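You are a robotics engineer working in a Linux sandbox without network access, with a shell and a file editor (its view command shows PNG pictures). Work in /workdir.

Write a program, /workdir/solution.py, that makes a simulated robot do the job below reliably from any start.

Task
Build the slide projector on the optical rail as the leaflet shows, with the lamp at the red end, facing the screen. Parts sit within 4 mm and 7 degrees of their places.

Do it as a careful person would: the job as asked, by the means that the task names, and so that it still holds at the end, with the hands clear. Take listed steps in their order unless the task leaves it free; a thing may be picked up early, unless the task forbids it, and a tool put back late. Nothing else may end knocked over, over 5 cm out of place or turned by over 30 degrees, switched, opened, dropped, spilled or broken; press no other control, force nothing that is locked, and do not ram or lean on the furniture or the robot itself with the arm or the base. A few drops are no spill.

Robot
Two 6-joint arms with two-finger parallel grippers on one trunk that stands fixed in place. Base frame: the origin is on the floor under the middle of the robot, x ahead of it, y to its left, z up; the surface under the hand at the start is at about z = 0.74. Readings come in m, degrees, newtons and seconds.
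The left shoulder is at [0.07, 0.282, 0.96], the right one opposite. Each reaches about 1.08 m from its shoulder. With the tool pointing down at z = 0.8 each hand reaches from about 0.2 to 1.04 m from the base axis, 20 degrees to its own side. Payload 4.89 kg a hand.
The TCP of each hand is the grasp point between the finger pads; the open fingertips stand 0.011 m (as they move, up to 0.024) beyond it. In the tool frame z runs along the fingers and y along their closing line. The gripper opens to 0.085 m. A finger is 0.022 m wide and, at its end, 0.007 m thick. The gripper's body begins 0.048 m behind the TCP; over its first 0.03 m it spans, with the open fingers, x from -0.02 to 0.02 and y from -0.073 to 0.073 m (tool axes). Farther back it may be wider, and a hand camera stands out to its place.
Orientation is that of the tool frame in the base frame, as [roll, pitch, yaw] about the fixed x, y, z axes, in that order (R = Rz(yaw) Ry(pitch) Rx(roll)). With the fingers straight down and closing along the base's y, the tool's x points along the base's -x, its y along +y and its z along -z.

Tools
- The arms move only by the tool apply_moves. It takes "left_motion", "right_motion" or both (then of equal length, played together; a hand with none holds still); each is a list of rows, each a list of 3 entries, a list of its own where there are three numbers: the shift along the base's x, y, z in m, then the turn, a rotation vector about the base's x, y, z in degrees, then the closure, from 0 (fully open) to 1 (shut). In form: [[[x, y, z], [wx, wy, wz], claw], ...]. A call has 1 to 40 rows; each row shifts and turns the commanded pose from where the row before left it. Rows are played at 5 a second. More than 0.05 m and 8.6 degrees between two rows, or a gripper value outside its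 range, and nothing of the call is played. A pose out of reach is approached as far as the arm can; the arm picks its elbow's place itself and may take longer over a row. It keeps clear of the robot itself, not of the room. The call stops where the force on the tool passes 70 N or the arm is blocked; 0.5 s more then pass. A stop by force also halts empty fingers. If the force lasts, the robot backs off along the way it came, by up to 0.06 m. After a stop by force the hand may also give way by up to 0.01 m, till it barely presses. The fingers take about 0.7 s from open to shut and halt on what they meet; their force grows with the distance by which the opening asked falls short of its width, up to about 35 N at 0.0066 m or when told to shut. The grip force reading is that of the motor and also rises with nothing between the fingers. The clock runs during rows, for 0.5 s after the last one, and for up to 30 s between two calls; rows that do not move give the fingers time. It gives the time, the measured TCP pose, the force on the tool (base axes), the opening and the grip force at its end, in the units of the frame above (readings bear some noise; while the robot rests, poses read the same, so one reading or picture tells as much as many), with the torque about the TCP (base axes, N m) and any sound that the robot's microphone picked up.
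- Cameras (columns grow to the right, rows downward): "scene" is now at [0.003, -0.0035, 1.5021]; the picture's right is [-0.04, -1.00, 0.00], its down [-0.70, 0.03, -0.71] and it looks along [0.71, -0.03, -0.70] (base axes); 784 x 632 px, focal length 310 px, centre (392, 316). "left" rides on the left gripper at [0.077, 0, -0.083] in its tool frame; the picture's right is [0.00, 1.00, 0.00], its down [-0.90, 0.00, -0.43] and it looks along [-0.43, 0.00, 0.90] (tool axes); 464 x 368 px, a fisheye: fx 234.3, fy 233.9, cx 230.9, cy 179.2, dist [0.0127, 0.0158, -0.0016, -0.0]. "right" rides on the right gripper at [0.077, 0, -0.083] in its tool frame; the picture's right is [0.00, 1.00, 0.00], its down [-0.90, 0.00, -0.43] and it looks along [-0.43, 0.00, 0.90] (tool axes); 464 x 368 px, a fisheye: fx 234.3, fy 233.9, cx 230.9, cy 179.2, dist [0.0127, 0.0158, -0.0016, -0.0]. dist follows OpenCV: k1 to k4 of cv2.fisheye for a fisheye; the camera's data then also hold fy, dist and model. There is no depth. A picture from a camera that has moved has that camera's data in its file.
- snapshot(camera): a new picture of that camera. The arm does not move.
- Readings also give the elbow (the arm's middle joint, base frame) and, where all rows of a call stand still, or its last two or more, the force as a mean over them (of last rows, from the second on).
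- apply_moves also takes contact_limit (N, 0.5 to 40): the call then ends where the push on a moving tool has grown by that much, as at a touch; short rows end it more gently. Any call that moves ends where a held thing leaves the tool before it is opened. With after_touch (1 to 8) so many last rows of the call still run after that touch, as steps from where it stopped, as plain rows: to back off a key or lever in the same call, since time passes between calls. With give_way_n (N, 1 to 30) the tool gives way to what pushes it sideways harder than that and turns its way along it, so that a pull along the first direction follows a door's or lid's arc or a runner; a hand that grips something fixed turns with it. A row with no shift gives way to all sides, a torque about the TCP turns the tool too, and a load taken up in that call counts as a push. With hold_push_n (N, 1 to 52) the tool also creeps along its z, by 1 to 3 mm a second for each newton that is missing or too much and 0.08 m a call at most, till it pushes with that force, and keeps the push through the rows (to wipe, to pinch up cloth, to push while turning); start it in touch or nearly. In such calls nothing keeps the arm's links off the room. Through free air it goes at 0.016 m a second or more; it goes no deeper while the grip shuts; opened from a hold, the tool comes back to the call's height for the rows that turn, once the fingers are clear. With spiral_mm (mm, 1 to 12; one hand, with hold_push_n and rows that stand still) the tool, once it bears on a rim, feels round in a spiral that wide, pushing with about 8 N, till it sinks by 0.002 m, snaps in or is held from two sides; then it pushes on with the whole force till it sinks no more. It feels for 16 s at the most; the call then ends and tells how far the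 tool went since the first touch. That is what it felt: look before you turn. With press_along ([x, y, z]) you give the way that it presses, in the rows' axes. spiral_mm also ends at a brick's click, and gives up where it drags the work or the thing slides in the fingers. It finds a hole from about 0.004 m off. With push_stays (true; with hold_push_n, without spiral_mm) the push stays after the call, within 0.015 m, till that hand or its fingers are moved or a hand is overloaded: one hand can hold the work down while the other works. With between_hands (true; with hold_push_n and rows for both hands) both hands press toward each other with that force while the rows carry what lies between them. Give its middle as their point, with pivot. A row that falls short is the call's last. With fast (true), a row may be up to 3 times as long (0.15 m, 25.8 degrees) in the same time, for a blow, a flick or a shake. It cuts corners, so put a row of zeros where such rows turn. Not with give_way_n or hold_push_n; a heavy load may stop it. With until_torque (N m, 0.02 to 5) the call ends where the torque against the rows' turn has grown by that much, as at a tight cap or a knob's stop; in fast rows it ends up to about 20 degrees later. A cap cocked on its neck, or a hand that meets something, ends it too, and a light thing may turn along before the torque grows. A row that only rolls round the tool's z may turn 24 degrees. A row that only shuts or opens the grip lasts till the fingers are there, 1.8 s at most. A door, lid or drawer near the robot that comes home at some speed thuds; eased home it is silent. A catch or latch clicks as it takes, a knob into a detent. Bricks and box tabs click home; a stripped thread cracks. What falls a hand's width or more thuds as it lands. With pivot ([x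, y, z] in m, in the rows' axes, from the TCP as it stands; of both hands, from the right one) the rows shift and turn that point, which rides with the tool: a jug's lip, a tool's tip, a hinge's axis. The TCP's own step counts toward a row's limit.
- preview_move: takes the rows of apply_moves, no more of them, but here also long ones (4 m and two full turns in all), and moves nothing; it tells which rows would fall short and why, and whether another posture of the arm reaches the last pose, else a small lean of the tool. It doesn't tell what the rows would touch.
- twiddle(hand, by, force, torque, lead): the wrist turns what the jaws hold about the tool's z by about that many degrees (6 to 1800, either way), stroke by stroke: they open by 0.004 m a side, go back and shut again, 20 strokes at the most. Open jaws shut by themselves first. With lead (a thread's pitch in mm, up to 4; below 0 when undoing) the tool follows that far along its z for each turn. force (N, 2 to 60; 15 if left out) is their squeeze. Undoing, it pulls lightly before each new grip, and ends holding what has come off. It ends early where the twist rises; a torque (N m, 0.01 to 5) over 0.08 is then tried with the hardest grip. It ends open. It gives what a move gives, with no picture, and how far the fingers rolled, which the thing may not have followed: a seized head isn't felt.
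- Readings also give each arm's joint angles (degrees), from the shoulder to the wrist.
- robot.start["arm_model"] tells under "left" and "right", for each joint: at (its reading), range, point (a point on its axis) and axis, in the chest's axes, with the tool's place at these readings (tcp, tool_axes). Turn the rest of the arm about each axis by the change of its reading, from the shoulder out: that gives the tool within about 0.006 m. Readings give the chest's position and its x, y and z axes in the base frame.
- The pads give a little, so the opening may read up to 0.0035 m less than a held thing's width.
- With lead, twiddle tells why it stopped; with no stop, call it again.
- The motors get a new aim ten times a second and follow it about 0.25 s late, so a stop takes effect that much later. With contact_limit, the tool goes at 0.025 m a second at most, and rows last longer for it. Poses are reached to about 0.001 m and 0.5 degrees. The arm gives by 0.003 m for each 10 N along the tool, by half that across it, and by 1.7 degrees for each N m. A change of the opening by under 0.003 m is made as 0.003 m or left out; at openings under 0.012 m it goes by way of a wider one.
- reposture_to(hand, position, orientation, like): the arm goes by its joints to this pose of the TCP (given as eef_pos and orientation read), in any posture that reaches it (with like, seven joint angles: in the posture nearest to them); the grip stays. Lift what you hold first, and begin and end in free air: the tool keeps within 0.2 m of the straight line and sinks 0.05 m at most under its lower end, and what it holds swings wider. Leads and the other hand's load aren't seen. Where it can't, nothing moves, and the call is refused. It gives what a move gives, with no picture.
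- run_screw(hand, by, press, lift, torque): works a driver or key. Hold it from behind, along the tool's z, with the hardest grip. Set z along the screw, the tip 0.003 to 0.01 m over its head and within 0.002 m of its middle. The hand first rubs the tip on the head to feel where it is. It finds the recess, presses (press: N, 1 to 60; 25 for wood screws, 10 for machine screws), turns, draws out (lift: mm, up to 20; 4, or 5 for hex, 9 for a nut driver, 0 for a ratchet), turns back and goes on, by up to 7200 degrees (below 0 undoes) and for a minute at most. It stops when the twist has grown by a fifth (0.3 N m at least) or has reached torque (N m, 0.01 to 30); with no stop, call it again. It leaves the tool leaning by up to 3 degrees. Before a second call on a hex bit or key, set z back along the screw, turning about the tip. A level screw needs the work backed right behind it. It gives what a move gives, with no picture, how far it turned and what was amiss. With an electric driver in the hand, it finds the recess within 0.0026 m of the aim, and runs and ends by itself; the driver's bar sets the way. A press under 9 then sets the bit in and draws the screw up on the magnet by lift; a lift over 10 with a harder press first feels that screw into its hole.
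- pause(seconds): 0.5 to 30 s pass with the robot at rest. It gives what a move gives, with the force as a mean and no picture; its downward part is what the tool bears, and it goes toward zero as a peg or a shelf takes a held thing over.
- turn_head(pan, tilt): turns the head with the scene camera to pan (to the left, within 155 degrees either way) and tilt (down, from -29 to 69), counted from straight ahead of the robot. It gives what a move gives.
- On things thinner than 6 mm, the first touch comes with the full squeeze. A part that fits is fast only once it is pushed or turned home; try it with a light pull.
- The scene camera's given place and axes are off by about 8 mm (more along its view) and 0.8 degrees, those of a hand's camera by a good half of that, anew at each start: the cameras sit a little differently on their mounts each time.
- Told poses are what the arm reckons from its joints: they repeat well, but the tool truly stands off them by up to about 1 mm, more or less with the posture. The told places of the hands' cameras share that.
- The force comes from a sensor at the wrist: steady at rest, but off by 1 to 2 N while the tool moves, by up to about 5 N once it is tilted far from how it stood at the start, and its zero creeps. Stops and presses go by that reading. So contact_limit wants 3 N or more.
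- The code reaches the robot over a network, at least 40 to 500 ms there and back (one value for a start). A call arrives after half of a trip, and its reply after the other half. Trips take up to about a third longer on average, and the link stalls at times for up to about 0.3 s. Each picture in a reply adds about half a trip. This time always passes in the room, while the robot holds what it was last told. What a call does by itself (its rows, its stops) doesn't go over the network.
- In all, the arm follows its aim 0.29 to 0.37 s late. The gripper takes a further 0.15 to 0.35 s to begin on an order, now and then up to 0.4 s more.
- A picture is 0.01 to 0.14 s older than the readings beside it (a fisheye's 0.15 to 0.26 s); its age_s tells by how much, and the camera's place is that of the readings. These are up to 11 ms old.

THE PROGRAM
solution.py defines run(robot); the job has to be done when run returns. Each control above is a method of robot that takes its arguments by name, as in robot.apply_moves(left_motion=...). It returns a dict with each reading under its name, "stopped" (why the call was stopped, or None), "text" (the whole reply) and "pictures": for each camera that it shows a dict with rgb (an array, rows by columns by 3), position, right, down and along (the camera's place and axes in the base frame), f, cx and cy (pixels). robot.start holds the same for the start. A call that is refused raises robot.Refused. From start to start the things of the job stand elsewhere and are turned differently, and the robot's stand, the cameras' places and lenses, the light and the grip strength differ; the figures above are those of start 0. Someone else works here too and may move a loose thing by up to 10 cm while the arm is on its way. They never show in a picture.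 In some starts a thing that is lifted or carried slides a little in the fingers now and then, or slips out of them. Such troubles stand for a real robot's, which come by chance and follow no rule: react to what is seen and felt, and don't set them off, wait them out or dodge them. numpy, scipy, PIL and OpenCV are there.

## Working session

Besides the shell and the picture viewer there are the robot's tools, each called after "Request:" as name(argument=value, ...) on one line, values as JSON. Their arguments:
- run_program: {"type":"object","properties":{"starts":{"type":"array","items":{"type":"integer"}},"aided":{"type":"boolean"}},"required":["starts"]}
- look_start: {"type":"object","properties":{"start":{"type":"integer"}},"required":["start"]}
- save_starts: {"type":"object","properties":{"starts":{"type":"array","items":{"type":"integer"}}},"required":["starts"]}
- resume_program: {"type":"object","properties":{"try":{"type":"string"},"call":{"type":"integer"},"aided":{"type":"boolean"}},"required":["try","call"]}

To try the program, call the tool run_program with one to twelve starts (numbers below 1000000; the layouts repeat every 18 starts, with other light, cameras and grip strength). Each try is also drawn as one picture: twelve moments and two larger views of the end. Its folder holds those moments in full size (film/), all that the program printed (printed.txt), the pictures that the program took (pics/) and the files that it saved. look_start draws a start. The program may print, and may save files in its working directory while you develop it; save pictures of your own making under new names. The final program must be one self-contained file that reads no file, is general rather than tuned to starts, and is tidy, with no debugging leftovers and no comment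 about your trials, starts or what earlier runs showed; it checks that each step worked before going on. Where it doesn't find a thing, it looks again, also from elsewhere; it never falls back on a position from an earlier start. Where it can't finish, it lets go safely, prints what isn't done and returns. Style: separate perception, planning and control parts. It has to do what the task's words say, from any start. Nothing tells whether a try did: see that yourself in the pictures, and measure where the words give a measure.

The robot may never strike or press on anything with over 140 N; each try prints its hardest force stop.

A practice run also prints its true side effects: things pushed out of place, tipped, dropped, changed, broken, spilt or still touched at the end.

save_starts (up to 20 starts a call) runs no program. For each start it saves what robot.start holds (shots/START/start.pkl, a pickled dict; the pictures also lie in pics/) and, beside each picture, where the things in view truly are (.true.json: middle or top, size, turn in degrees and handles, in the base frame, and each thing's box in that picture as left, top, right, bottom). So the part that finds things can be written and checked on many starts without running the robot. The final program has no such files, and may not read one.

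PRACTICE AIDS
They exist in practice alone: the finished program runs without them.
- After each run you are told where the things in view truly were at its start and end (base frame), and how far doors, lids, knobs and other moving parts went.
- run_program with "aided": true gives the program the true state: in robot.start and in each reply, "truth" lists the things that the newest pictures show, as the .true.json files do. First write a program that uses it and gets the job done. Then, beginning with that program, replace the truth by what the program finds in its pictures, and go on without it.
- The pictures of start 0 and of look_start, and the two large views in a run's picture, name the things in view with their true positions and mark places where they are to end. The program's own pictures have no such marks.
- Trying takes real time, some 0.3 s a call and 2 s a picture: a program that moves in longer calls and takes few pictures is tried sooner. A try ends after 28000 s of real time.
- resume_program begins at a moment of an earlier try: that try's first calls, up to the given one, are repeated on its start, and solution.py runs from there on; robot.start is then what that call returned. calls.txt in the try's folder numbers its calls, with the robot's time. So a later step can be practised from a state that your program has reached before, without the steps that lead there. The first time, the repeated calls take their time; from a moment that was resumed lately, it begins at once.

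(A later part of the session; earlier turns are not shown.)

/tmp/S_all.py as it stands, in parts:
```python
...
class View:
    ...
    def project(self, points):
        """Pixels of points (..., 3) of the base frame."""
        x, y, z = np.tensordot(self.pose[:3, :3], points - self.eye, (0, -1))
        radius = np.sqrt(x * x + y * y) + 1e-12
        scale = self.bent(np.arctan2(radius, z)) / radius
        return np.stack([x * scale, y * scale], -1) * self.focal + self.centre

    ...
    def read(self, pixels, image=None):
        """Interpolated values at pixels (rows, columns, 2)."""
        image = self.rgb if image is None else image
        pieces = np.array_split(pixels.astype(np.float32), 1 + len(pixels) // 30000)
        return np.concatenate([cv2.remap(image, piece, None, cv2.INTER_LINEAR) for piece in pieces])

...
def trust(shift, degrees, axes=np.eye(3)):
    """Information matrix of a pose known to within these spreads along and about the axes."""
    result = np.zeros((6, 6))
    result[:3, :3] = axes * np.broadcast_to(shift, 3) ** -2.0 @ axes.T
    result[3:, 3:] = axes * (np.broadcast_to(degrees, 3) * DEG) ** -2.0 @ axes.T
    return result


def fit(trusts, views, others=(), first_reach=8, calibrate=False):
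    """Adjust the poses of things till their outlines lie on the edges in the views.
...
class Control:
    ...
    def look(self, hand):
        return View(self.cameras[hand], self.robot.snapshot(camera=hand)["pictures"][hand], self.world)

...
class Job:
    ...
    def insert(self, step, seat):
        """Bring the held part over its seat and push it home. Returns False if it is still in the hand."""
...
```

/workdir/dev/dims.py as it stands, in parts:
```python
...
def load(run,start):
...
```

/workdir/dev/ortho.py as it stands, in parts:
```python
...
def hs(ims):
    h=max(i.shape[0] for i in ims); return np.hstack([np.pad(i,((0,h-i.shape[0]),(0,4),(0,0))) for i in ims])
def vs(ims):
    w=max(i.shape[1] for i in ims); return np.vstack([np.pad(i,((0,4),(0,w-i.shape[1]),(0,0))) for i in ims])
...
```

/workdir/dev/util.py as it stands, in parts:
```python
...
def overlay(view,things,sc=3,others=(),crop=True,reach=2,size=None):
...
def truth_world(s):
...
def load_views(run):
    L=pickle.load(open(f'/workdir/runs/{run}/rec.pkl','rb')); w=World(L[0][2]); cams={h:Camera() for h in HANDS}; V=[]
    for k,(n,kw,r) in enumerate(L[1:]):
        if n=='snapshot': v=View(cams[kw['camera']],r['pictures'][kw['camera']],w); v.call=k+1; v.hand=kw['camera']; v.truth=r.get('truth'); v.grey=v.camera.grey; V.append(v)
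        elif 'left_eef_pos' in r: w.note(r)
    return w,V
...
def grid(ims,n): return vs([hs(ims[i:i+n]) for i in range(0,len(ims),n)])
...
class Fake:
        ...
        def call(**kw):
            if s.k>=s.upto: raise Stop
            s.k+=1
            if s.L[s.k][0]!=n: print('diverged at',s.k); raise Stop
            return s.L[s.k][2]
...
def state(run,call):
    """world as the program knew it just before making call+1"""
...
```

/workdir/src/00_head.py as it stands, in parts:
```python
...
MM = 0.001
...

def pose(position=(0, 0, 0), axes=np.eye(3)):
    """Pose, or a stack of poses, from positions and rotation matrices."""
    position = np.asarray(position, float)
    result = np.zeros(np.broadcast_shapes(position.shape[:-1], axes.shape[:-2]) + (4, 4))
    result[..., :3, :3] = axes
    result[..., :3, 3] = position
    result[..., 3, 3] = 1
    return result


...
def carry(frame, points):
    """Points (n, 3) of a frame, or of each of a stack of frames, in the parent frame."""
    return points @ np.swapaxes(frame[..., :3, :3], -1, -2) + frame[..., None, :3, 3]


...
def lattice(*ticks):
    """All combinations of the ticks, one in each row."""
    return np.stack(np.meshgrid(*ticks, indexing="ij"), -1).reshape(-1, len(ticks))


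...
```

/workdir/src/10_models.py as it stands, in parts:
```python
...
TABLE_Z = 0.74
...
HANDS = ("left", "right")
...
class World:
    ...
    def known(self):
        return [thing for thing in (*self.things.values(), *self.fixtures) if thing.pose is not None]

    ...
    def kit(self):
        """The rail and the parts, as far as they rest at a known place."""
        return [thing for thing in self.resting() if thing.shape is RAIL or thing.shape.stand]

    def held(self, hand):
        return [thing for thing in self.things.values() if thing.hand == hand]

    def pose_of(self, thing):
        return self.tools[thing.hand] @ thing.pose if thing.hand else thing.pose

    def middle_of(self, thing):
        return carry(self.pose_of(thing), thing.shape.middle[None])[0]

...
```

Request:
run_program(starts=[1,2,3,9], aided=true)

```text
start 1: the program ran to its end; ended at 962 s after 345 calls; force stops 0; side effects: none; picture: runs/011_start1/film.png
truly, at the start (base frame, m): optical rail middle [0.86, 0.02, 0.766], turned 25.0 degrees; projector lamp middle [0.948, 0.333, 0.771], turned 170.0 degrees; slot holder middle [0.748, 0.34, 0.793], turned -96.0 degrees; slot holder middle [0.888, 0.425, 0.793], turned -96.0 degrees; projection screen middle [0.759, 0.44, 0.807], turned -96.0 degrees; colour filter middle [0.795, -0.259, 0.776], turned -93.0 degrees; arrow slide middle [0.792, -0.324, 0.776], turned -93.0 degrees; mounted lens middle [0.799, -0.194, 0.776], turned -93.0 degrees
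truly, at the end (base frame, m): optical rail middle [0.86, 0.02, 0.766], turned 25.0 degrees; projector lamp middle [0.748, -0.032, 0.815], turned 25.0 degrees; slot holder middle [0.901, 0.038, 0.812], turned -155.0 degrees; slot holder middle [0.828, 0.005, 0.812], turned -155.0 degrees; projection screen middle [0.982, 0.077, 0.826], turned -155.0 degrees; colour filter middle [0.766, -0.024, 0.852], turned -155.0 degrees; arrow slide middle [0.828, 0.005, 0.851], turned 25.0 degrees; mounted lens middle [0.901, 0.038, 0.851], turned -155.0 degrees; empty can middle [0.41, -0.66, 0.957], turned 180.0 degrees; empty can middle [0.495, -0.66, 0.957], turned 180.0 degrees
truly, parts that move: sandwich press switch turns from -7 (shut) to 7 (open) degrees: -7 at the start, -7 to -7 on the way, -7 at the end; black player clock key slides from 0 (shut) to 3 (open) mm: -0 at the start, -0 to -0 on the way, -0 at the end; clock reset key slides from 0 (shut) to 3 (open) mm: -0 at the start, -0 to -0 on the way, -0 at the end; white player clock key slides from 0 (shut) to 3 (open) mm: -0 at the start, -0 to -0 on the way, -0 at the end
Setback: the colour filter slipped out of the fingers
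Setback: the colour filter slipped out of the fingers
The projector is built.
calls 346 pics 122 cpu 39 time 962.4

start 2: the program ran to its end; ended at 1306 s after 433 calls; force stops 0; side effects: none; picture: runs/011_start2/film.png
truly, at the start (base frame, m): optical rail middle [0.92, 0.112, 0.766], turned 169.0 degrees; projector lamp middle [0.934, 0.323, 0.796], turned -88.0 degrees; slot holder middle [0.804, 0.319, 0.793], turned -88.0 degrees; slot holder middle [0.93, 0.425, 0.793], turned -88.0 degrees; projection screen middle [0.8, 0.419, 0.807], turned -88.0 degrees; colour filter middle [0.839, -0.244, 0.776], turned -91.0 degrees; arrow slide middle [0.838, -0.309, 0.776], turned -91.0 degrees; mounted lens middle [0.84, -0.179, 0.776], turned -91.0 degrees; optics mount tray middle [0.879, -0.245, 0.751], turned -91.0 degrees; optics post tray middle [0.872, 0.372, 0.753], turned -88.0 degrees
truly, at the end (base frame, m): optical rail middle [0.92, 0.112, 0.766], turned 169.0 degrees; projector lamp middle [1.041, 0.089, 0.815], turned 169.0 degrees; slot holder middle [0.876, 0.12, 0.812], turned -10.0 degrees; slot holder middle [0.955, 0.105, 0.812], turned 168.0 degrees; projection screen middle [0.788, 0.137, 0.826], turned 170.0 degrees; colour filter middle [1.022, 0.093, 0.851], turned -11.0 degrees; arrow slide middle [0.955, 0.105, 0.851], turned 168.0 degrees; mounted lens middle [0.876, 0.12, 0.851], turned 170.0 degrees; empty can middle [0.46, -0.61, 0.957], turned 180.0 degrees; empty can middle [0.545, -0.61, 0.957], turned 180.0 degrees
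truly, parts that move: sandwich press switch turns from -7 (shut) to 7 (open) degrees: -7 at the start, -7 to -7 on the way, -7 at the end; black player clock key slides from 0 (shut) to 3 (open) mm: -0 at the start, -0 to -0 on the way, -0 at the end; clock reset key slides from 0 (shut) to 3 (open) mm: -0 at the start, -0 to -0 on the way, -0 at the end
Setback: the fingers did not close on the colour filter as they should
Setback: the arrow slide is no longer where it was
Setback: the arrow slide is no longer where it was
Setback: the left arm stopped on its way: stopped in row 30 (left hand): the held thing left the tool; the commanded pose is now the measured one
The projector is built.
calls 434 pics 140 cpu 44 time 1306.3

start 3: the program ran to its end; ended at 737 s after 270 calls; force stops 0; side effects: none; picture: runs/011_start3/film.png
truly, at the start (base frame, m): optical rail middle [0.894, -0.043, 0.766], turned -53.0 degrees; projector lamp middle [0.943, 0.217, 0.796], turned -89.0 degrees; slot holder middle [0.813, 0.218, 0.793], turned -89.0 degrees; slot holder middle [0.942, 0.319, 0.793], turned -89.0 degrees; projection screen middle [0.812, 0.318, 0.807], turned -89.0 degrees; colour filter middle [0.848, -0.344, 0.776], turned -91.0 degrees; arrow slide middle [0.848, -0.409, 0.776], turned -91.0 degrees; mounted lens middle [0.849, -0.279, 0.776], turned -91.0 degrees; optics post tray middle [0.882, 0.269, 0.753], turned -89.0 degrees
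truly, at the end (base frame, m): optical rail middle [0.894, -0.043, 0.766], turned -53.0 degrees; projector lamp middle [0.82, 0.055, 0.815], turned -54.0 degrees; slot holder middle [0.921, -0.079, 0.812], turned 127.0 degrees; slot holder middle [0.873, -0.015, 0.812], turned 127.0 degrees; projection screen middle [0.975, -0.15, 0.826], turned -53.0 degrees; colour filter middle [0.832, 0.039, 0.851], turned -54.0 degrees; arrow slide middle [0.872, -0.015, 0.851], turned -53.0 degrees; mounted lens middle [0.922, -0.079, 0.851], turned -54.0 degrees; empty can middle [0.46, -0.71, 0.957], turned 180.0 degrees; empty can middle [0.545, -0.71, 0.957], turned 180.0 degrees; white player clock key middle [0.545, 0.71, 0.786], slid to -0.0 (shut 0.0, open 0.003)
truly, parts that move: white player clock key slides from 0 (shut) to 3 (open) mm: -0 at the start, -0 to -0 on the way, -0 at the end; black player clock key slides from 0 (shut) to 3 (open) mm: -0 at the start, -0 to -0 on the way, -0 at the end; clock reset key slides from 0 (shut) to 3 (open) mm: -0 at the start, -0 to -0 on the way, -0 at the end
The projector is built.
calls 271 pics 94 cpu 28 time 737.1

start 9: the program ran to its end; ended at 942 s after 298 calls; force stops 0; side effects: none; picture: runs/011_start9/film.png
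truly, at the start (base frame, m): optical rail middle [0.813, 0.032, 0.766], turned -132.0 degrees; projector lamp middle [0.825, 0.288, 0.796], turned -89.0 degrees; slot holder middle [0.695, 0.288, 0.793], turned -89.0 degrees; slot holder middle [0.824, 0.39, 0.793], turned -89.0 degrees; projection screen middle [0.694, 0.388, 0.807], turned -89.0 degrees; colour filter middle [0.754, -0.297, 0.776], turned -89.0 degrees; arrow slide middle [0.755, -0.362, 0.776], turned -89.0 degrees; mounted lens middle [0.752, -0.232, 0.776], turned -89.0 degrees; optics post tray middle [0.764, 0.339, 0.753], turned -89.0 degrees; optics mount tray middle [0.794, -0.296, 0.751], turned -89.0 degrees
truly, at the end (base frame, m): optical rail middle [0.813, 0.032, 0.766], turned -132.0 degrees; projector lamp middle [0.895, 0.123, 0.815], turned -132.0 degrees; slot holder middle [0.836, 0.058, 0.812], turned 48.0 degrees; slot holder middle [0.783, -0.002, 0.812], turned -132.0 degrees; projection screen middle [0.723, -0.069, 0.826], turned -132.0 degrees; colour filter middle [0.882, 0.109, 0.853], turned 48.0 degrees; arrow slide middle [0.836, 0.057, 0.851], turned 48.0 degrees; mounted lens middle [0.783, -0.002, 0.851], turned -132.0 degrees; empty can middle [0.445, -0.66, 0.957], turned 180.0 degrees; empty can middle [0.36, -0.66, 0.957], turned 180.0 degrees
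truly, parts that move: sandwich press switch turns from -7 (shut) to 7 (open) degrees: -7 at the start, -7 to -7 on the way, -7 at the end; black player clock key slides from 0 (shut) to 3 (open) mm: -0 at the start, -0 to -0 on the way, -0 at the end; clock reset key slides from 0 (shut) to 3 (open) mm: -0 at the start, -0 to -0 on the way, -0 at the end; white player clock key slides from 0 (shut) to 3 (open) mm: -0 at the start, -0 to -0 on the way, -0 at the end
Setback: the last check found a part out of its seat
The projector is built.
calls 299 pics 110 cpu 29 time 941.2
```

```bash
cd /workdir && ls runs/011_start1 && sed -n '/===== colour filter/,/===== arrow slide/p' runs/011_start1/log.txt | cut -c1-260
```

```text
calls.txt
film
film.png
log.txt
pics
printed.txt
rec.pkl
solution.py
states.pkl
#160 ===== colour filter
#164 confirm colour filter [111. 107.] 0.88 [0.8 0.1]
#164       err inspect colour filter [ 0.6  0.2 -0.6] yaw -93.3 -93.0 tilt 0.1 0
#164 grip right 0.004 [ 0. -0. -1.] [0.     0.0048 0.0757] 0.7291696884300228 Slack(strain=1.0, gap=0.0018000000000000002)
#167 confirm colour filter [55. 53.] 0.82 [0.1 0.2]
#170 grasp right 0.004 0.004 [-0.4, 0.2, 0.4] 25.1
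#171     apply_moves stopped: ['stopped in row 5 (right hand): the held thing left the tool; the commanded pose is now the measured one']
#171 SETBACK the colour filter slipped out of the fingers
#195 confirm colour filter [278.   0.] 0.0 [0. 0.]
#195 search colour filter 0.8928571428571429
#195       err search colour filter [ 0.3 -0.8 -2.7] yaw 86.3 -93.0 tilt 0.7 1
#195 ===== colour filter
#199 confirm colour filter [115. 106.] 0.85 [2.4 0.4]
#199       err inspect colour filter [-0.  -0.4 -0.5] yaw 86.4 -93.0 tilt 1.0 1
#199 grip right 0.004 [ 0. -0. -1.] [ 0.     -0.0048  0.0757] 0.7291958553298098 Slack(strain=1.0, gap=0.0018000000000000002)
#202 confirm colour filter [57. 56.] 0.84 [0.4 0.4]
#205 grasp right 0.004 0.004 [-0.2, 0.1, 0.6] 25.4
#207     apply_moves stopped: ['heard: thud', 'stopped in row 17 (right hand): the held thing left the tool; the commanded pose is now the measured one']
#207 SETBACK the colour filter slipped out of the fingers
#231 confirm colour filter [280.   0.] 0.0 [0. 0.]
#231 search colour filter 0.9469026548672567
#231       err search colour filter [-0.1 -0.2 -1. ] yaw 5.1 177.0 tilt 107.9 73
#231 ===== colour filter
#237 confirm colour filter [256. 221.] 0.83 [0.3 2.8]
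#237       err inspect colour filter [ 0.  -0.2 -0.7] yaw -2.8 177.0 tilt 73.1 73
#237 grip right 0.05 [1. 0. 0.] [-0.0201  0.      0.0412] 0.8528826113299989 Slack(strain=1.0, gap=0.0018000000000000002)
#240 confirm colour filter [88. 85.] 0.87 [0.4 0.3]
#243 grasp right 0.05 0.0501 [0.6, -0.1, 0.0] 28.3
#244 grip left 0.004 [ 0. -0. -1.] [0.     0.0048 0.0757] 0.6895727348847768 Slack(strain=1.0, gap=0.0018000000000000002)
#249 held colour filter {'colour filter': [[67, 45], [88, 75]]} [ 0.9 -0.2 -0.3  0.3 -0.5  0. ]
#249       err held colour filter [-0.   0.5  0.1] yaw 66.8 -113.0 tilt 34.2 34
#252 grasp left 0.004 0.004 [-1.6, -0.5, -0.5] 25.3
#262 held colour filter {'lamp': [[129, 127], [117, 113]], 'colour filter': [[45, 39], [78, 76]]} [ 0.9 -0.2 -2.8 -0.2 -2.   0.4]
#262       err held lamp [ 0.1  0.7 -0.3] yaw 24.8 25.0 tilt 0.2 0
#262       err held colour filter [-0.   0.7 -0.3] yaw 25.2 -155.0 tilt 1.9 2
#265 held colour filter {'lamp': [[122, 120], [117, 111]], 'colour filter': [[49, 39], [78, 76]]} [-0.4  0.  -0.   0.4  0.3 -0.4]
#265       err held lamp [ 0.1  0.8 -0.4] yaw 24.7 25.0 tilt 0.1 0
#265       err held colour filter [ 0.5  0.5 -0.1] yaw 24.2 -156.0 tilt 0.3 0
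#267 insert False [ 0.8637 -0.8038  0.4006 -0.2292 -0.2604 -0.0269] [0.1, 1.4, 4.5]
#271 confirm colour filter [82. 80.] 0.87 [1.8 0.3]
#271 seated (np.float64(0.001204953042075701), np.float64(0.3334750899118752))
#271       err seated colour filter [-0.2  0.3 -1.9] yaw 24.8 -155.0 tilt 0.4 1
#274 ===== arrow slide
```

```bash
cd /workdir && sed -n '/===== colour filter/,$p' runs/011_start2/log.txt | cut -c1-260
```

```text
#183 ===== colour filter
#187 confirm colour filter [111. 108.] 0.89 [1.2 0.6]
#187       err inspect colour filter [ 0.6  0.3 -0.5] yaw -91.2 -91.0 tilt 0.4 0
#187 grip left 0.004 [ 0.      0.6428 -0.766 ] [ 0.     -0.03    0.0699] 2.448158843772219 Slack(strain=1.0, gap=0.0018000000000000002)
#193 confirm colour filter [73. 69.] 0.83 [0.3 0.1]
#196 grasp left 0.004 0.004 [-1.4, 0.4, -0.7] 27.3
#197 grip right 0.004 [0.     0.9397 0.342 ] [ 0.    -0.022  0.023] 0.18070733989962265 Slack(strain=1.0, gap=0.0018000000000000002)
#202 held colour filter {'colour filter': [[79, 69], [50, 47]]} [-43.7  -0.6  26.4   0.2  48.9   0.6]
#202       err held colour filter [-5.1 -7.8  5. ] yaw -26.8 -27.0 tilt 19.8 67
#205 grasp right 0.004 0.004 [-1.5, -2.5, 1.4] 27.5
#209 grip left 0.05 [-0.6428  0.     -0.766 ] [0.0051 0.     0.068 ] 1.2797642774853095 Slack(strain=1.0, gap=0.0018000000000000002)
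#214 held colour filter {'colour filter': [[73, 71], [29, 28]]} [ 22.4  -0.8  -2.9  -0.3 -48.7   0.3]
#214       err held colour filter [ 0.6  1.3 -1.1] yaw -2.8 -3.0 tilt 104.0 104
#215     apply_moves stopped: []
#217     apply_moves stopped: []
#217 SETBACK the fingers did not close on the colour filter as they should
#231 ===== colour filter
#231 grip left 0.05 [ 0.766   0.     -0.6428] [-0.0088  0.      0.0747] 2.6433810667637117 Slack(strain=1.0, gap=0.0018000000000000002)
#236 held colour filter {'colour filter': [[75, 71], [50, 46]]} [ 0.9 -0.2  0.3 -0.5  0.  -0.5]
#236       err held colour filter [-0.   1.6  0.1] yaw -16.2 -16.0 tilt 111.2 111
#239 grasp left 0.05 0.0499 [-1.1, 1.0, -1.2] 30.6
#249 held colour filter {'lamp': [[117, 115], [91, 90]], 'colour filter': [[88, 82], [61, 56]]} [-1.2  0.4 -0.5  0.   0.2 -0.3]
#249       err held lamp [ 0.7  1.1 -0.3] yaw 169.0 169.0 tilt 0.1 0
#249       err held colour filter [ 0.7  0.7 -0.8] yaw -11.0 -11.0 tilt 0.3 0
#252 held colour filter {'lamp': [[111, 109], [100, 100]], 'colour filter': [[88, 83], [62, 58]]} [-0.  -0.3  0.3 -0.   0.2 -0. ]
#252       err held lamp [ 0.8  1.1 -0.2] yaw 168.8 169.0 tilt 0.2 0
#252       err held colour filter [ 0.8  1.6 -0.4] yaw -11.2 -11.0 tilt 0.3 0
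#254 insert False [-0.1969 -0.3123  1.0385 -0.3072 -0.3386  0.0566] [-2.7, 1.2, 3.5]
#258 confirm colour filter [92. 88.] 0.86 [0.9 0.4]
#258 seated (np.float64(0.0005781744158980316), np.float64(0.6092253222713191))
#258       err seated colour filter [0.1 0.5 0.2] yaw -11.2 -11.0 tilt 0.7 0
#261 ===== arrow slide
#265 confirm arrow slide [112. 111.] 0.91 [1.1 0.8]
#265       err inspect arrow slide [ 0.   0.3 -0.6] yaw -91.1 -91.0 tilt 0.2 0
#265 grip right 0.05 [ 0.342   0.     -0.9397] [-0.0068  0.      0.0726] 2.398004770604094 Slack(strain=1.0, gap=0.0018000000000000002)
#268 confirm arrow slide [57. 49.] 0.73 [0.1 0.3]
#271 grasp right 0.05 0.0499 [1.0, -0.1, 0.1] 29.9
#272 grip left 0.05 [0.766  0.     0.6428] [-0.0077  0.      0.0246] 0.14872460271044155 Slack(strain=1.0, gap=0.0018000000000000002)
#277 held arrow slide {'arrow slide': [[85, 79], [84, 51]]} [ 0.5 -0.  -0.8 -0.3 -1.7 -0.2]
#277       err held arrow slide [0.7 0.9 0.2] yaw -30.3 -30.0 tilt 91.3 91
#280 grasp left 0.05 0.0499 [2.0, -0.2, 1.2] 30.4
#284 grip right 0.004 [ 0.    -0.866 -0.5  ] [0.     0.0304 0.0727] 2.7558046596799644 Slack(strain=1.0, gap=0.0018000000000000002)
#289 held arrow slide {'arrow slide': [[85, 34], [62, 46]]} [ 0.2  0.6  0.1 -0.2  0.3  0.7]
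#289       err held arrow slide [1.  0.7 0.1] yaw -14.2 -14.0 tilt 93.9 94
#289 SETBACK the arrow slide is no longer where it was
#303 ===== arrow slide
#303 grip right 0.004 [ 0.    -0.866 -0.5  ] [0.     0.0304 0.0727] 2.7558046596799644 Slack(strain=1.0, gap=0.0018000000000000002)
#308 held arrow slide {'arrow slide': [[75, 35], [63, 52]]} [ 0.6 -0.2 -3.2 -0.5 -1.4 -0. ]
#308       err held arrow slide [0.3 1.4 0. ] yaw -16.4 -16.0 tilt 93.2 93
#308 SETBACK the arrow slide is no longer where it was
#322 ===== arrow slide
#323     apply_moves stopped: ['heard: thud', 'stopped in row 30 (left hand): the held thing left the tool; the commanded pose is now the measured one']
#323 SETBACK the left arm stopped on its way: stopped in row 30 (left hand): the held thing left the tool; the commanded pose is now the measured one
#348 confirm arrow slide [402.   0.] 0.0 [0. 0.]
#348 search arrow slide 0.9184861717612809
#348       err search arrow slide [1.4 0.3 0.1] yaw 152.0 54.0 tilt 91.0 90
#348 ===== arrow slide
#354 confirm arrow slide [264. 235.] 0.86 [1.9 3.7]
#354       err inspect arrow slide [ 0.6 -0.3 -1. ] yaw 169.2 54.0 tilt 90.2 90
#354 grip right 0.062 [1. 0. 0.] [-0.0174  0.0018  0.031 ] 2.109756698693446 Slack(strain=1.0, gap=0.0018000000000000002)
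#357 confirm arrow slide [88. 86.] 0.88 [0.2 0.6]
#360 grasp right 0.062 0.0621 [0.2, 0.0, 2.2] 30.2
#361 grip left 0.05 [-0.342   0.     -0.9397] [0.0068 0.     0.0646] 1.2007051645472435 Slack(strain=1.0, gap=0.0018000000000000002)
#366 held arrow slide {'arrow slide': [[79, 75], [79, 74]]} [-0.8 -1.  -0.  -0.2  1.4 -0.2]
#366       err held arrow slide [-0.4  1.5 -0.4] yaw 85.6 87.0 tilt 60.9 61
#369 grasp left 0.05 0.0499 [-1.7, 1.2, -1.1] 30.5
#379 held arrow slide {'first holder': [[126, 107], [90, 84]], 'arrow slide': [[80, 76], [62, 42]]} [ 1.2 -0.6 -1.6 -0.5 -6.3 -0.3]
#379       err held first holder [0.1 1.4 0.1] yaw -11.2 169.0 tilt 0.1 0
#379       err held arrow slide [0.3 1.5 0.3] yaw 168.5 169.0 tilt 6.6 7
#382 held arrow slide {'first holder': [[128, 111], [82, 76]], 'arrow slide': [[80, 75], [66, 49]]} [ 0.3  1.2 -0.   0.9 -0.3  0.1]
#382       err held first holder [0.2 1.3 0.4] yaw -11.3 169.0 tilt 0.0 0
#382       err held arrow slide [ 0.6  0.6 -0.4] yaw 169.0 169.0 tilt 1.1 1
#384 insert False [-0.603   0.0936 -0.7667 -0.2831  0.323  -0.1558] [-0.9, 1.1, 2.3]
#388 confirm arrow slide [93. 88.] 0.85 [0.3 0.2]
#388 seated (np.float64(0.0009571062091904397), np.float64(0.24273811553343827))
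#388       err seated arrow slide [ 0.6  0.8 -0.3] yaw 168.6 168.0 tilt 0.3 0
#391 ===== lens
#395 confirm lens [113. 101.] 0.82 [0.9 0.7]
#395       err inspect lens [ 0.6  0.6 -0.5] yaw -91.2 -91.0 tilt 0.3 0
#395 grip left 0.004 [ 0.      0.6428 -0.766 ] [ 0.     -0.0087  0.0624] 0.8479686636928443 Slack(strain=1.0, gap=0.0018000000000000002)
#401 confirm lens [75. 57.] 0.67 [0.3 0.1]
#404 grasp left 0.004 0.004 [-1.0, 1.5, 0.4] 27.2
#411 held lens {'second holder': [[70, 70], [115, 102]], 'lens': [[38, 26], [64, 63]]} [ 0.1  0.4 -1.3 -0.1  1.7  0.3]
#411       err held second holder [ 0.8  0.9 -0.5] yaw 169.7 -10.0 tilt 0.1 0
#411       err held lens [ 1.1  0.2 -0.3] yaw 169.9 169.0 tilt 2.0 2
#414 held lens {'second holder': [[83, 82], [112, 98]], 'lens': [[49, 46], [68, 66]]} [ 0.7  0.4  0.8 -1.2 -0.2 -1.5]
#414       err held second holder [ 0.8  0.9 -0.4] yaw 169.6 -10.0 tilt 0.1 0
#414       err held lens [0.2 0.6 0.8] yaw 167.9 169.0 tilt 0.5 0
#416     apply_moves stopped: ["stopped in row 25 (left hand): the force on the tool changed by as much as was asked; the commanded pose now lies on the row's line, as far along as the tool got"]
#416 insert True [-0.604   0.4063  0.9952  0.0213  0.1926 -0.0827] [1.8, 1.0, 0.9]
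#420 confirm lens [89. 71.] 0.72 [0.9 0.8]
#420 seated (np.float64(0.000509934667205164), np.float64(0.5855795447079034))
#420       err seated lens [ 0.9  0.5 -0.1] yaw 170.1 170.0 tilt 0.3 0
#423 ===== None
#432 final lamp [0.4 0.2] [269. 206.]
#432 final first holder [0.7 0.9] [364. 329.]
#432 final second holder [0.6 1. ] [347. 302.]
#432 final screen [0.7 0.4] [73. 60.]
#432 final colour filter [0.2 0.8] [156. 143.]
#432 final arrow slide [1.1 0.7] [190. 177.]
#432 final lens [0.5 0.6] [193. 152.]
```

```bash
cd /workdir && sed -n '/===== colour filter/,/===== arrow slide/p;/===== None/,$p' runs/011_start9/log.txt | cut -c1-260
```

```text
#162 ===== colour filter
#166 confirm colour filter [112. 106.] 0.87 [1.  0.4]
#166       err inspect colour filter [ 0.3  0.4 -0.6] yaw -89.5 -89.0 tilt 0.5 0
#166 grip right 0.05 [ 0.5    0.    -0.866] [-0.0012  0.      0.0685] 1.4040726792287752 Slack(strain=1.0, gap=0.0018000000000000002)
#169 confirm colour filter [57. 51.] 0.76 [0.1 0.1]
#172 grasp right 0.05 0.05 [-1.1, -0.5, -0.4] 26.8
#179 held colour filter {'lamp': [[126, 124], [115, 115]], 'colour filter': [[79, 72], [83, 73]]} [-1.8  0.9  0.2  0.9  2.3  1.3]
#179       err held lamp [ 0.2  0.  -0.6] yaw -131.8 -132.0 tilt 0.0 0
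#179       err held colour filter [-0.3 -1.  -1.4] yaw 49.9 49.0 tilt 2.5 1
#182 held colour filter {'lamp': [[126, 123], [105, 103]], 'colour filter': [[78, 73], [88, 75]]} [ 0.4 -0.2 -0.1 -0.4  0.1 -0.5]
#182       err held lamp [ 0.2  0.  -0.6] yaw -131.8 -132.0 tilt 0.1 0
#182       err held colour filter [-0.2  0.  -1. ] yaw 47.5 47.0 tilt 0.1 2
#184 insert False [ 0.1258  0.1144  1.1151 -0.1209 -0.3287 -0.2183] [-0.5, 0.3, 4.4]
#188 confirm colour filter [92. 89.] 0.87 [0.7 1.2]
#188 seated (np.float64(0.0018675651972239937), np.float64(0.8761802171736615))
#188       err seated colour filter [ 0.1 -0.2 -0.8] yaw 48.1 48.0 tilt 0.9 2
#191 ===== arrow slide
#249 ===== None
#258 final lamp [0.4 0.6] [289. 237.]
#258 final first holder [0.5 0.4] [361. 333.]
#258 final second holder [0.6 0.5] [324. 306.]
#258 final screen [0.4 0.2] [100.  99.]
#258 final colour filter [1.5 1.8] [186. 182.]
#258 final arrow slide [1.5 0.1] [160. 155.]
#258 final lens [0.7 0.4] [204. 106.]
#258 SETBACK the last check found a part out of its seat
#281 ===== lens
#287 confirm lens [144. 115.] 0.75 [0.4 0.3]
#287       err inspect lens [-0.2  0.2 -0.5] yaw -131.4 -132.0 tilt 0.1 0
#287 ===== None
#297 final lamp [0.4 0.6] [287. 239.]
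#297 final first holder [0.6 0.4] [361. 335.]
#297 final second holder [0.6 0.5] [323. 305.]
#297 final screen [0.6 0.3] [101. 100.]
#297 final colour filter [1.4 2. ] [186. 178.]
#297 final arrow slide [1.6 0.1] [160. 156.]
#297 final lens [0.8 0.4] [204. 113.]
```

View /workdir/runs/011_start2/film.png

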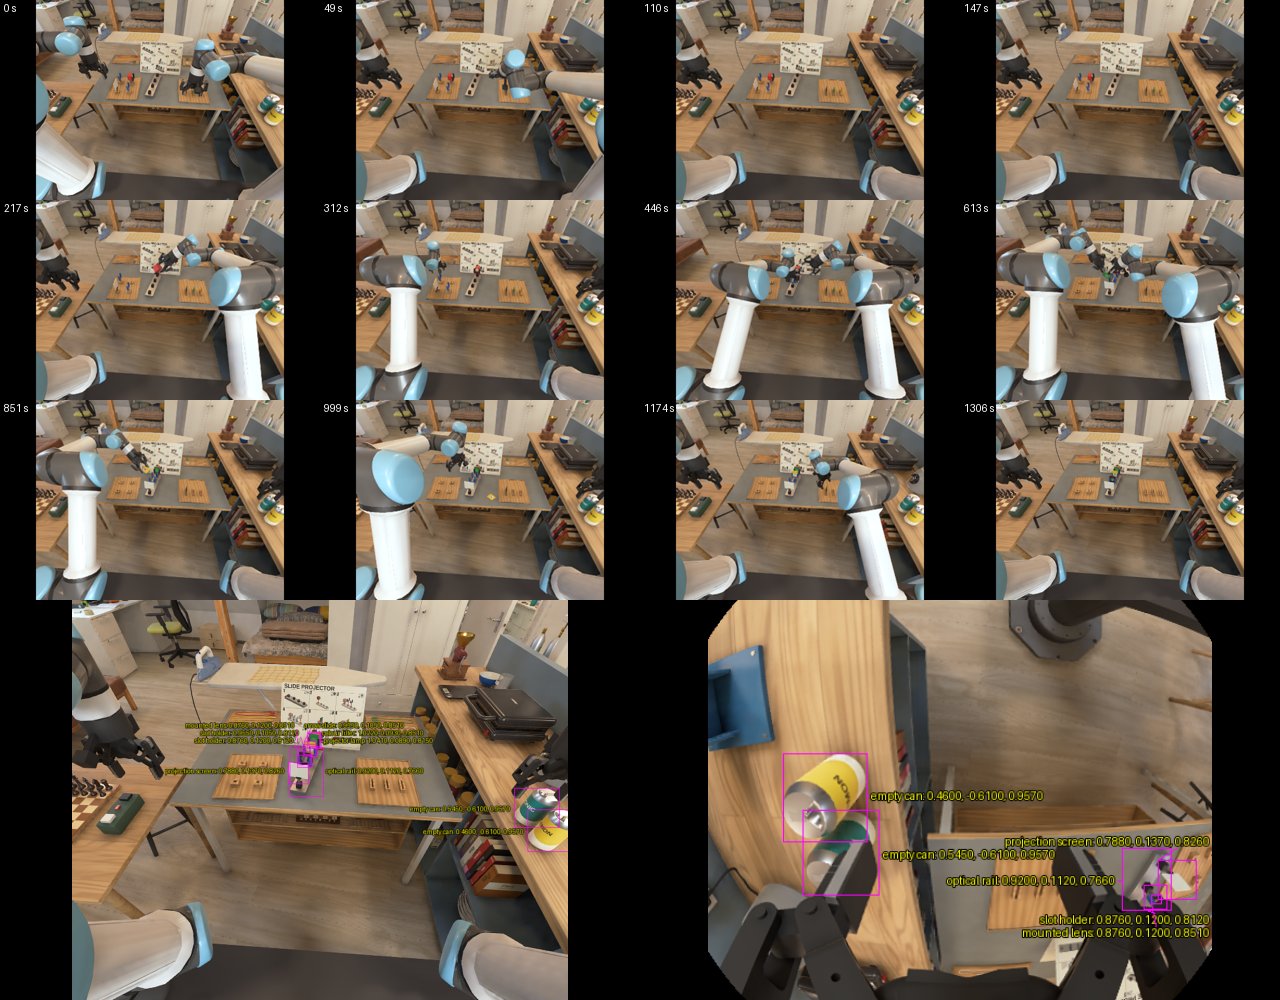

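```bash
cd /workdir && cat > dev/held.py <<'EOF'
from util import *
# usage: held.py run call [call...]   (call = number of the second snapshot)
run=sys.argv[1]; rows=[]
for c in map(int,sys.argv[2:]):
    j=state(run,c-2); w=j.world
    V=[j.control.look(h) for h in HANDS]
    th=(w.held('left')+w.held('right'))[0]
    a=[overlay(v,[th],others=w.known(),size=300) for v in V]
    th.pose=state(run,c).world.things[th.name].pose
    b=[overlay(v,[th],others=w.known(),size=300) for v in V]
    rows.append(hs(a+b))
cv2.imwrite('/workdir/v/held.png',vs(rows))
EOF
python3 dev/held.py 011_start2 202 214 289 308
```

```text
(no output)
```

View /workdir/v/held.png

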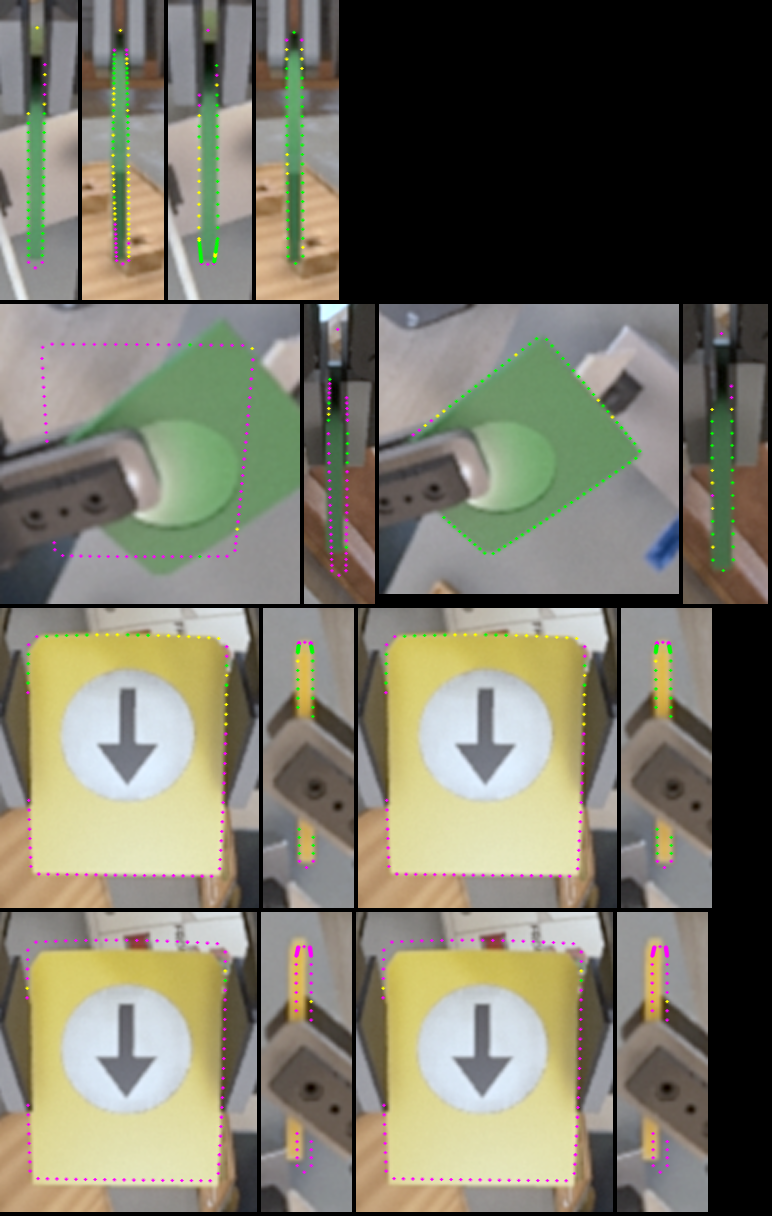

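```bash
cd /workdir && cat > /tmp/t.py <<'EOF'
import sys; sys.path.insert(0,'/workdir/dev')
from util import *
j=state('011_start2',287); w=j.world; v=j.control.look('left'); th=w.things['arrow slide']
P=carry(v.pose_of(th),lattice([0],[-21,21],[3,15,30,45,58])*MM)
print(v.read(v.project(P[None]))[0].round(2).tolist())
L=pickle.load(open('/workdir/runs/011_start9/rec.pkl','rb'))
ims=[]
for k in range(250,259):
    if L[k][0]=='snapshot':
        j=state('011_start9',k-1); v=j.control.look(L[k][1]['camera']); w2=state('011_start9',258).world
        fit(dict.fromkeys(w2.kit(),trust(.1*MM,.1)),[v],w2.known(),3)
        ims.append(overlay(v,w2.kit(),others=w2.known(),size=620))
cv2.imwrite('/workdir/v/a.png',grid(ims,2))
for c in (322,323,348): 
    w=state('011_start2',c).world; print(c,w.tools['left'][:3,3],w.middle_of(w.things['arrow slide']),w.bench)
EOF
python3 /tmp/t.py
```

```text
[[0.7900000214576721, 0.7300000190734863, 0.30000001192092896], [0.7900000214576721, 0.7200000286102295, 0.3199999928474426], [0.800000011920929, 0.7400000095367432, 0.4000000059604645], [0.8399999737739563, 0.8100000023841858, 0.5099999904632568], [0.8500000238418579, 0.8399999737739563, 0.5799999833106995], [0.6800000071525574, 0.6000000238418579, 0.25], [0.6499999761581421, 0.5799999833106995, 0.2800000011920929], [0.699999988079071, 0.6399999856948853, 0.36000001430511475], [0.8600000143051147, 0.8399999737739563, 0.5799999833106995], [0.8799999952316284, 0.8799999952316284, 0.6499999761581421]]
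322 [0.7886 0.3867 0.965 ] [0.7881 0.3871 0.9554] (array([ 0.7881, -0.3078,  0.7526]), array([1.0418, 0.4265, 0.8512]))
323 [ 0.7879 -0.0453  0.8366] [ 0.7897 -0.044   0.8272] (array([ 0.7881, -0.3078,  0.7526]), array([1.0418, 0.4265, 0.8512]))
348 [0.4198 0.4499 1.1298] [ 0.7814 -0.0497  0.7421] (array([ 0.7814, -0.3078,  0.7421]), array([1.0418, 0.4265, 0.8512]))
```

View /workdir/v/a.png

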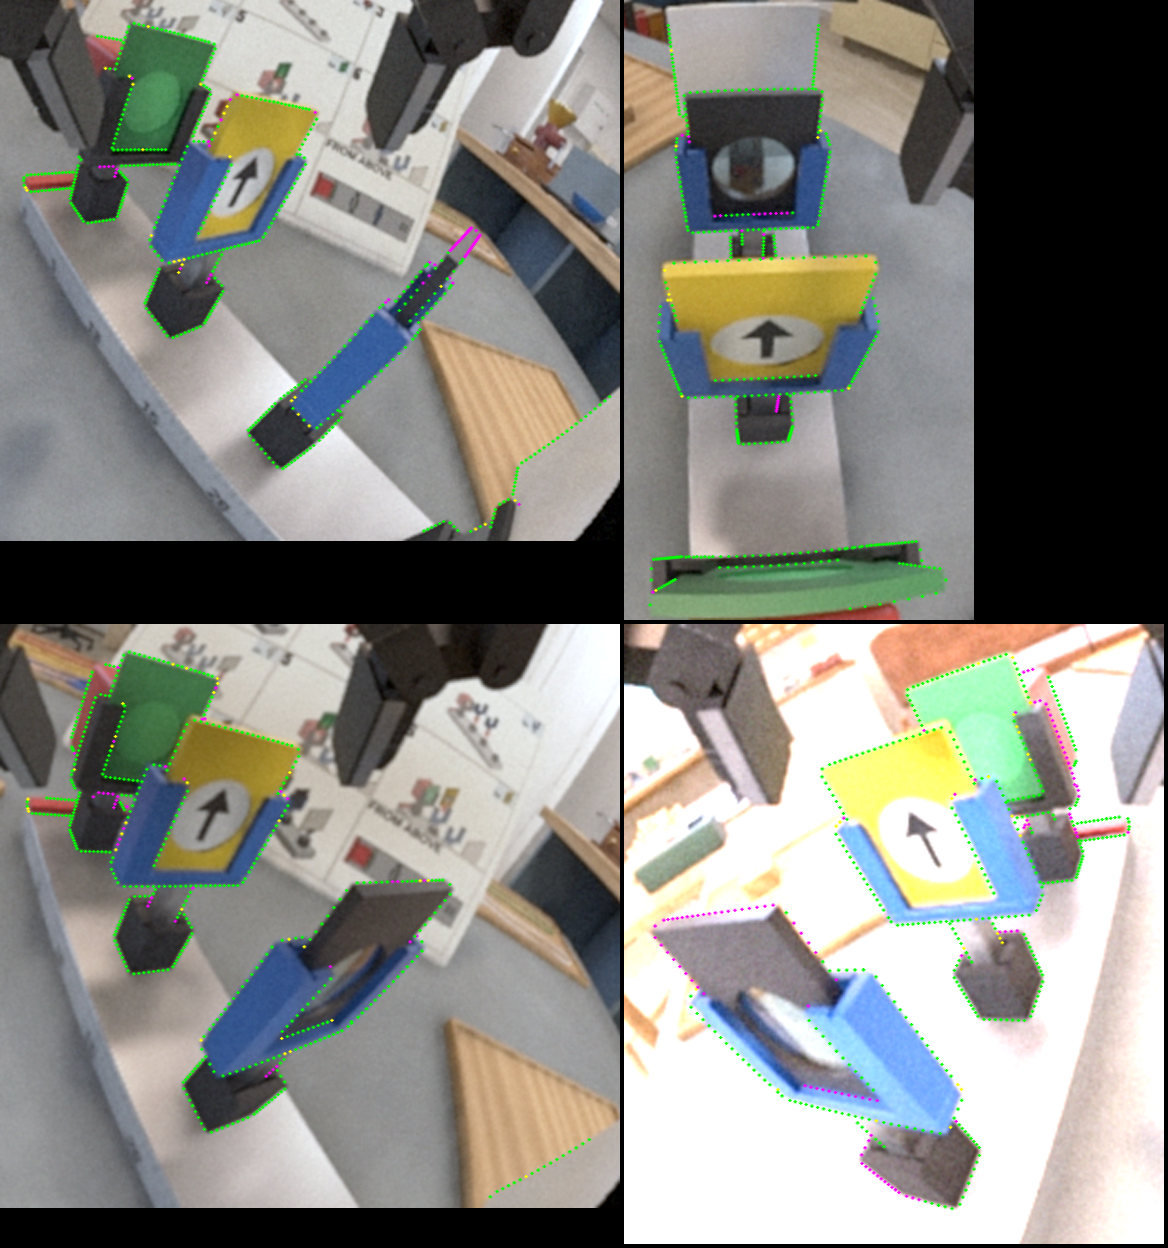

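```bash
cd /workdir && cat > /tmp/t.py <<'EOF'
import sys; sys.path.insert(0,'/workdir/dev')
from util import *
for run in ('011_start9','011_start2','011_start1'):
    w,V=load_views(run)
    for h in HANDS:
        G=np.array([v.grey for v in V if v.hand==h])
        print(run,h,'g',' '.join(f'{x*100:.0f}' for x in G[:,1]))
        print('      b/r',' '.join(f'{x*100:.0f}' for x in G[:,2]/G[:,0]))
EOF
python3 /tmp/t.py
```

```text
011_start9 left g 45 44 45 42 42 40 44 42 45 40 42 41 42 41 39 40 42 42 47 43 44 43 42 43 47 47 44 42 41 41 38 43 43 41 41 42 42 40 41 47 46 43 38 41 43 46 46 43 43 43 42 42 46 42 44 47 43
      b/r 88 88 88 88 88 88 89 89 88 88 89 88 89 90 90 90 88 88 89 89 89 91 91 90 89 89 88 89 92 93 90 88 88 89 89 89 89 90 89 91 90 90 89 89 89 90 90 90 89 89 89 89 88 89 88 88 89
011_start9 right g 45 44 49 46 48 47 45 43 46 42 46 45 45 48 42 43 48 47 41 48 45 45 46 47 45 41 49 47 47 47 45 45 45 46 47 47 44 44 41 38 42 44 21 46 46 46 44 49 48 45 51 51 23
      b/r 83 83 83 84 84 83 83 84 84 84 84 85 85 85 85 85 85 85 84 84 83 83 84 82 83 83 83 82 82 82 83 83 83 83 84 92 84 83 84 84 84 84 96 84 84 83 83 83 84 84 84 85 94
011_start2 left g 51 52 51 52 51 53 52 49 54 21 50 51 54 54 54 54 54 54 51 51 54 51 52 55 57 51 54 54 54 52 53 75 75 50 51 53 48 52 48 53 49 52 51 55 56 51 56 53 48 48 48 48 48 54 51 55 58 56 54 52 56 53 50 53 56 56 51 50 58 51 51 55 49 50
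      b/r 85 87 86 85 86 85 85 87 85 79 85 87 88 88 88 88 88 88 86 86 84 87 87 87 85 94 86 86 88 88 88 77 77 86 86 86 87 88 87 85 84 87 86 88 88 88 88 89 88 88 88 88 88 88 88 88 85 86 84 85 87 88 84 87 87 87 85 84 86 88 87 88 85 84
011_start2 right g 53 48 49 47 48 42 48 41 50 50 45 49 42 53 46 46 42 48 47 41 45 42 45 50 40 49 47 45 46 45 48 45 47 47 44 44 47 52 46 47 44 48 44 48 49 50 48 45 48 46 47 46 48 48 45 44 44 44 44 44 49 43 38 41 42 45
      b/r 79 78 78 79 79 75 78 74 81 81 81 81 80 83 82 82 80 81 81 79 80 81 79 82 78 78 81 80 81 80 81 80 81 81 81 79 79 79 80 80 81 79 79 79 80 80 79 78 78 79 80 78 80 78 80 80 83 83 82 79 81 80 80 79 76 78
011_start1 left g 47 48 51 51 51 46 47 44 46 46 46 46 54 52 49 47 50 53 53 53 50 51 52 46 51 51 51 50 51 50 51 52 52 52 52 52 52 47 51 48 51 47 51 51 49 49 47 50 49 47 46 50 49 47 47 50 53 49 47 49 44 42 52 48
      b/r 86 87 87 86 86 86 88 88 86 85 85 85 87 84 83 83 84 87 87 87 88 89 89 89 87 87 86 86 87 88 88 87 87 87 87 87 87 87 87 87 87 87 87 87 87 87 87 87 88 88 89 89 89 88 88 88 86 84 86 87 87 87 86 91
011_start1 right g 50 46 49 48 49 45 54 47 41 47 44 46 46 40 46 53 48 42 47 46 47 37 46 45 47 47 48 46 43 40 45 51 51 46 47 49 43 43 46 39 51 48 48 45 47 47 45 50 51 50 46 40 50 49 47 45 50 45
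      b/r 81 81 80 81 81 80 81 80 77 77 77 82 82 81 82 82 82 81 81 81 80 65 81 80 81 80 81 81 80 63 81 81 81 80 81 81 81 81 82 79 81 82 82 82 78 86 80 81 82 82 82 79 81 82 81 82 81 81
```

```bash
cd /workdir && cat > /tmp/t.py <<'EOF'
import sys; sys.path.insert(0,'/workdir/dev')
from util import *
ims=[]
for s in range(18):
    w,st=truth_world(s); p=st['pictures']['scene']; low,high=w.bench
    xs=low[0]+np.arange(0.45,-0.25,-0.003); ys=np.arange(0.62,-0.62,-0.003)
    P=lattice(xs,ys,[TABLE_Z])-p['position']; d=P@p['along']
    uv=np.stack([P@p['right']/d*p['f']+p['cx'],P@p['down']/d*p['f']+p['cy']],-1).reshape(len(xs),len(ys),2).astype(np.float32)
    im=cv2.remap(p['rgb'][...,::-1].copy(),uv,None,cv2.INTER_LINEAR)
    for dx,c in ((0,(0,255,0)),(-.1,(0,0,255))): im[np.argmin(abs(xs-low[0]-dx)),::3]=c
    cv2.putText(im,str(s),(3,15),0,.5,(0,0,255),2); ims.append(im)
cv2.imwrite('/workdir/v/a.png',grid(ims,3))
EOF
python3 /tmp/t.py
```

```text
(no output)
```

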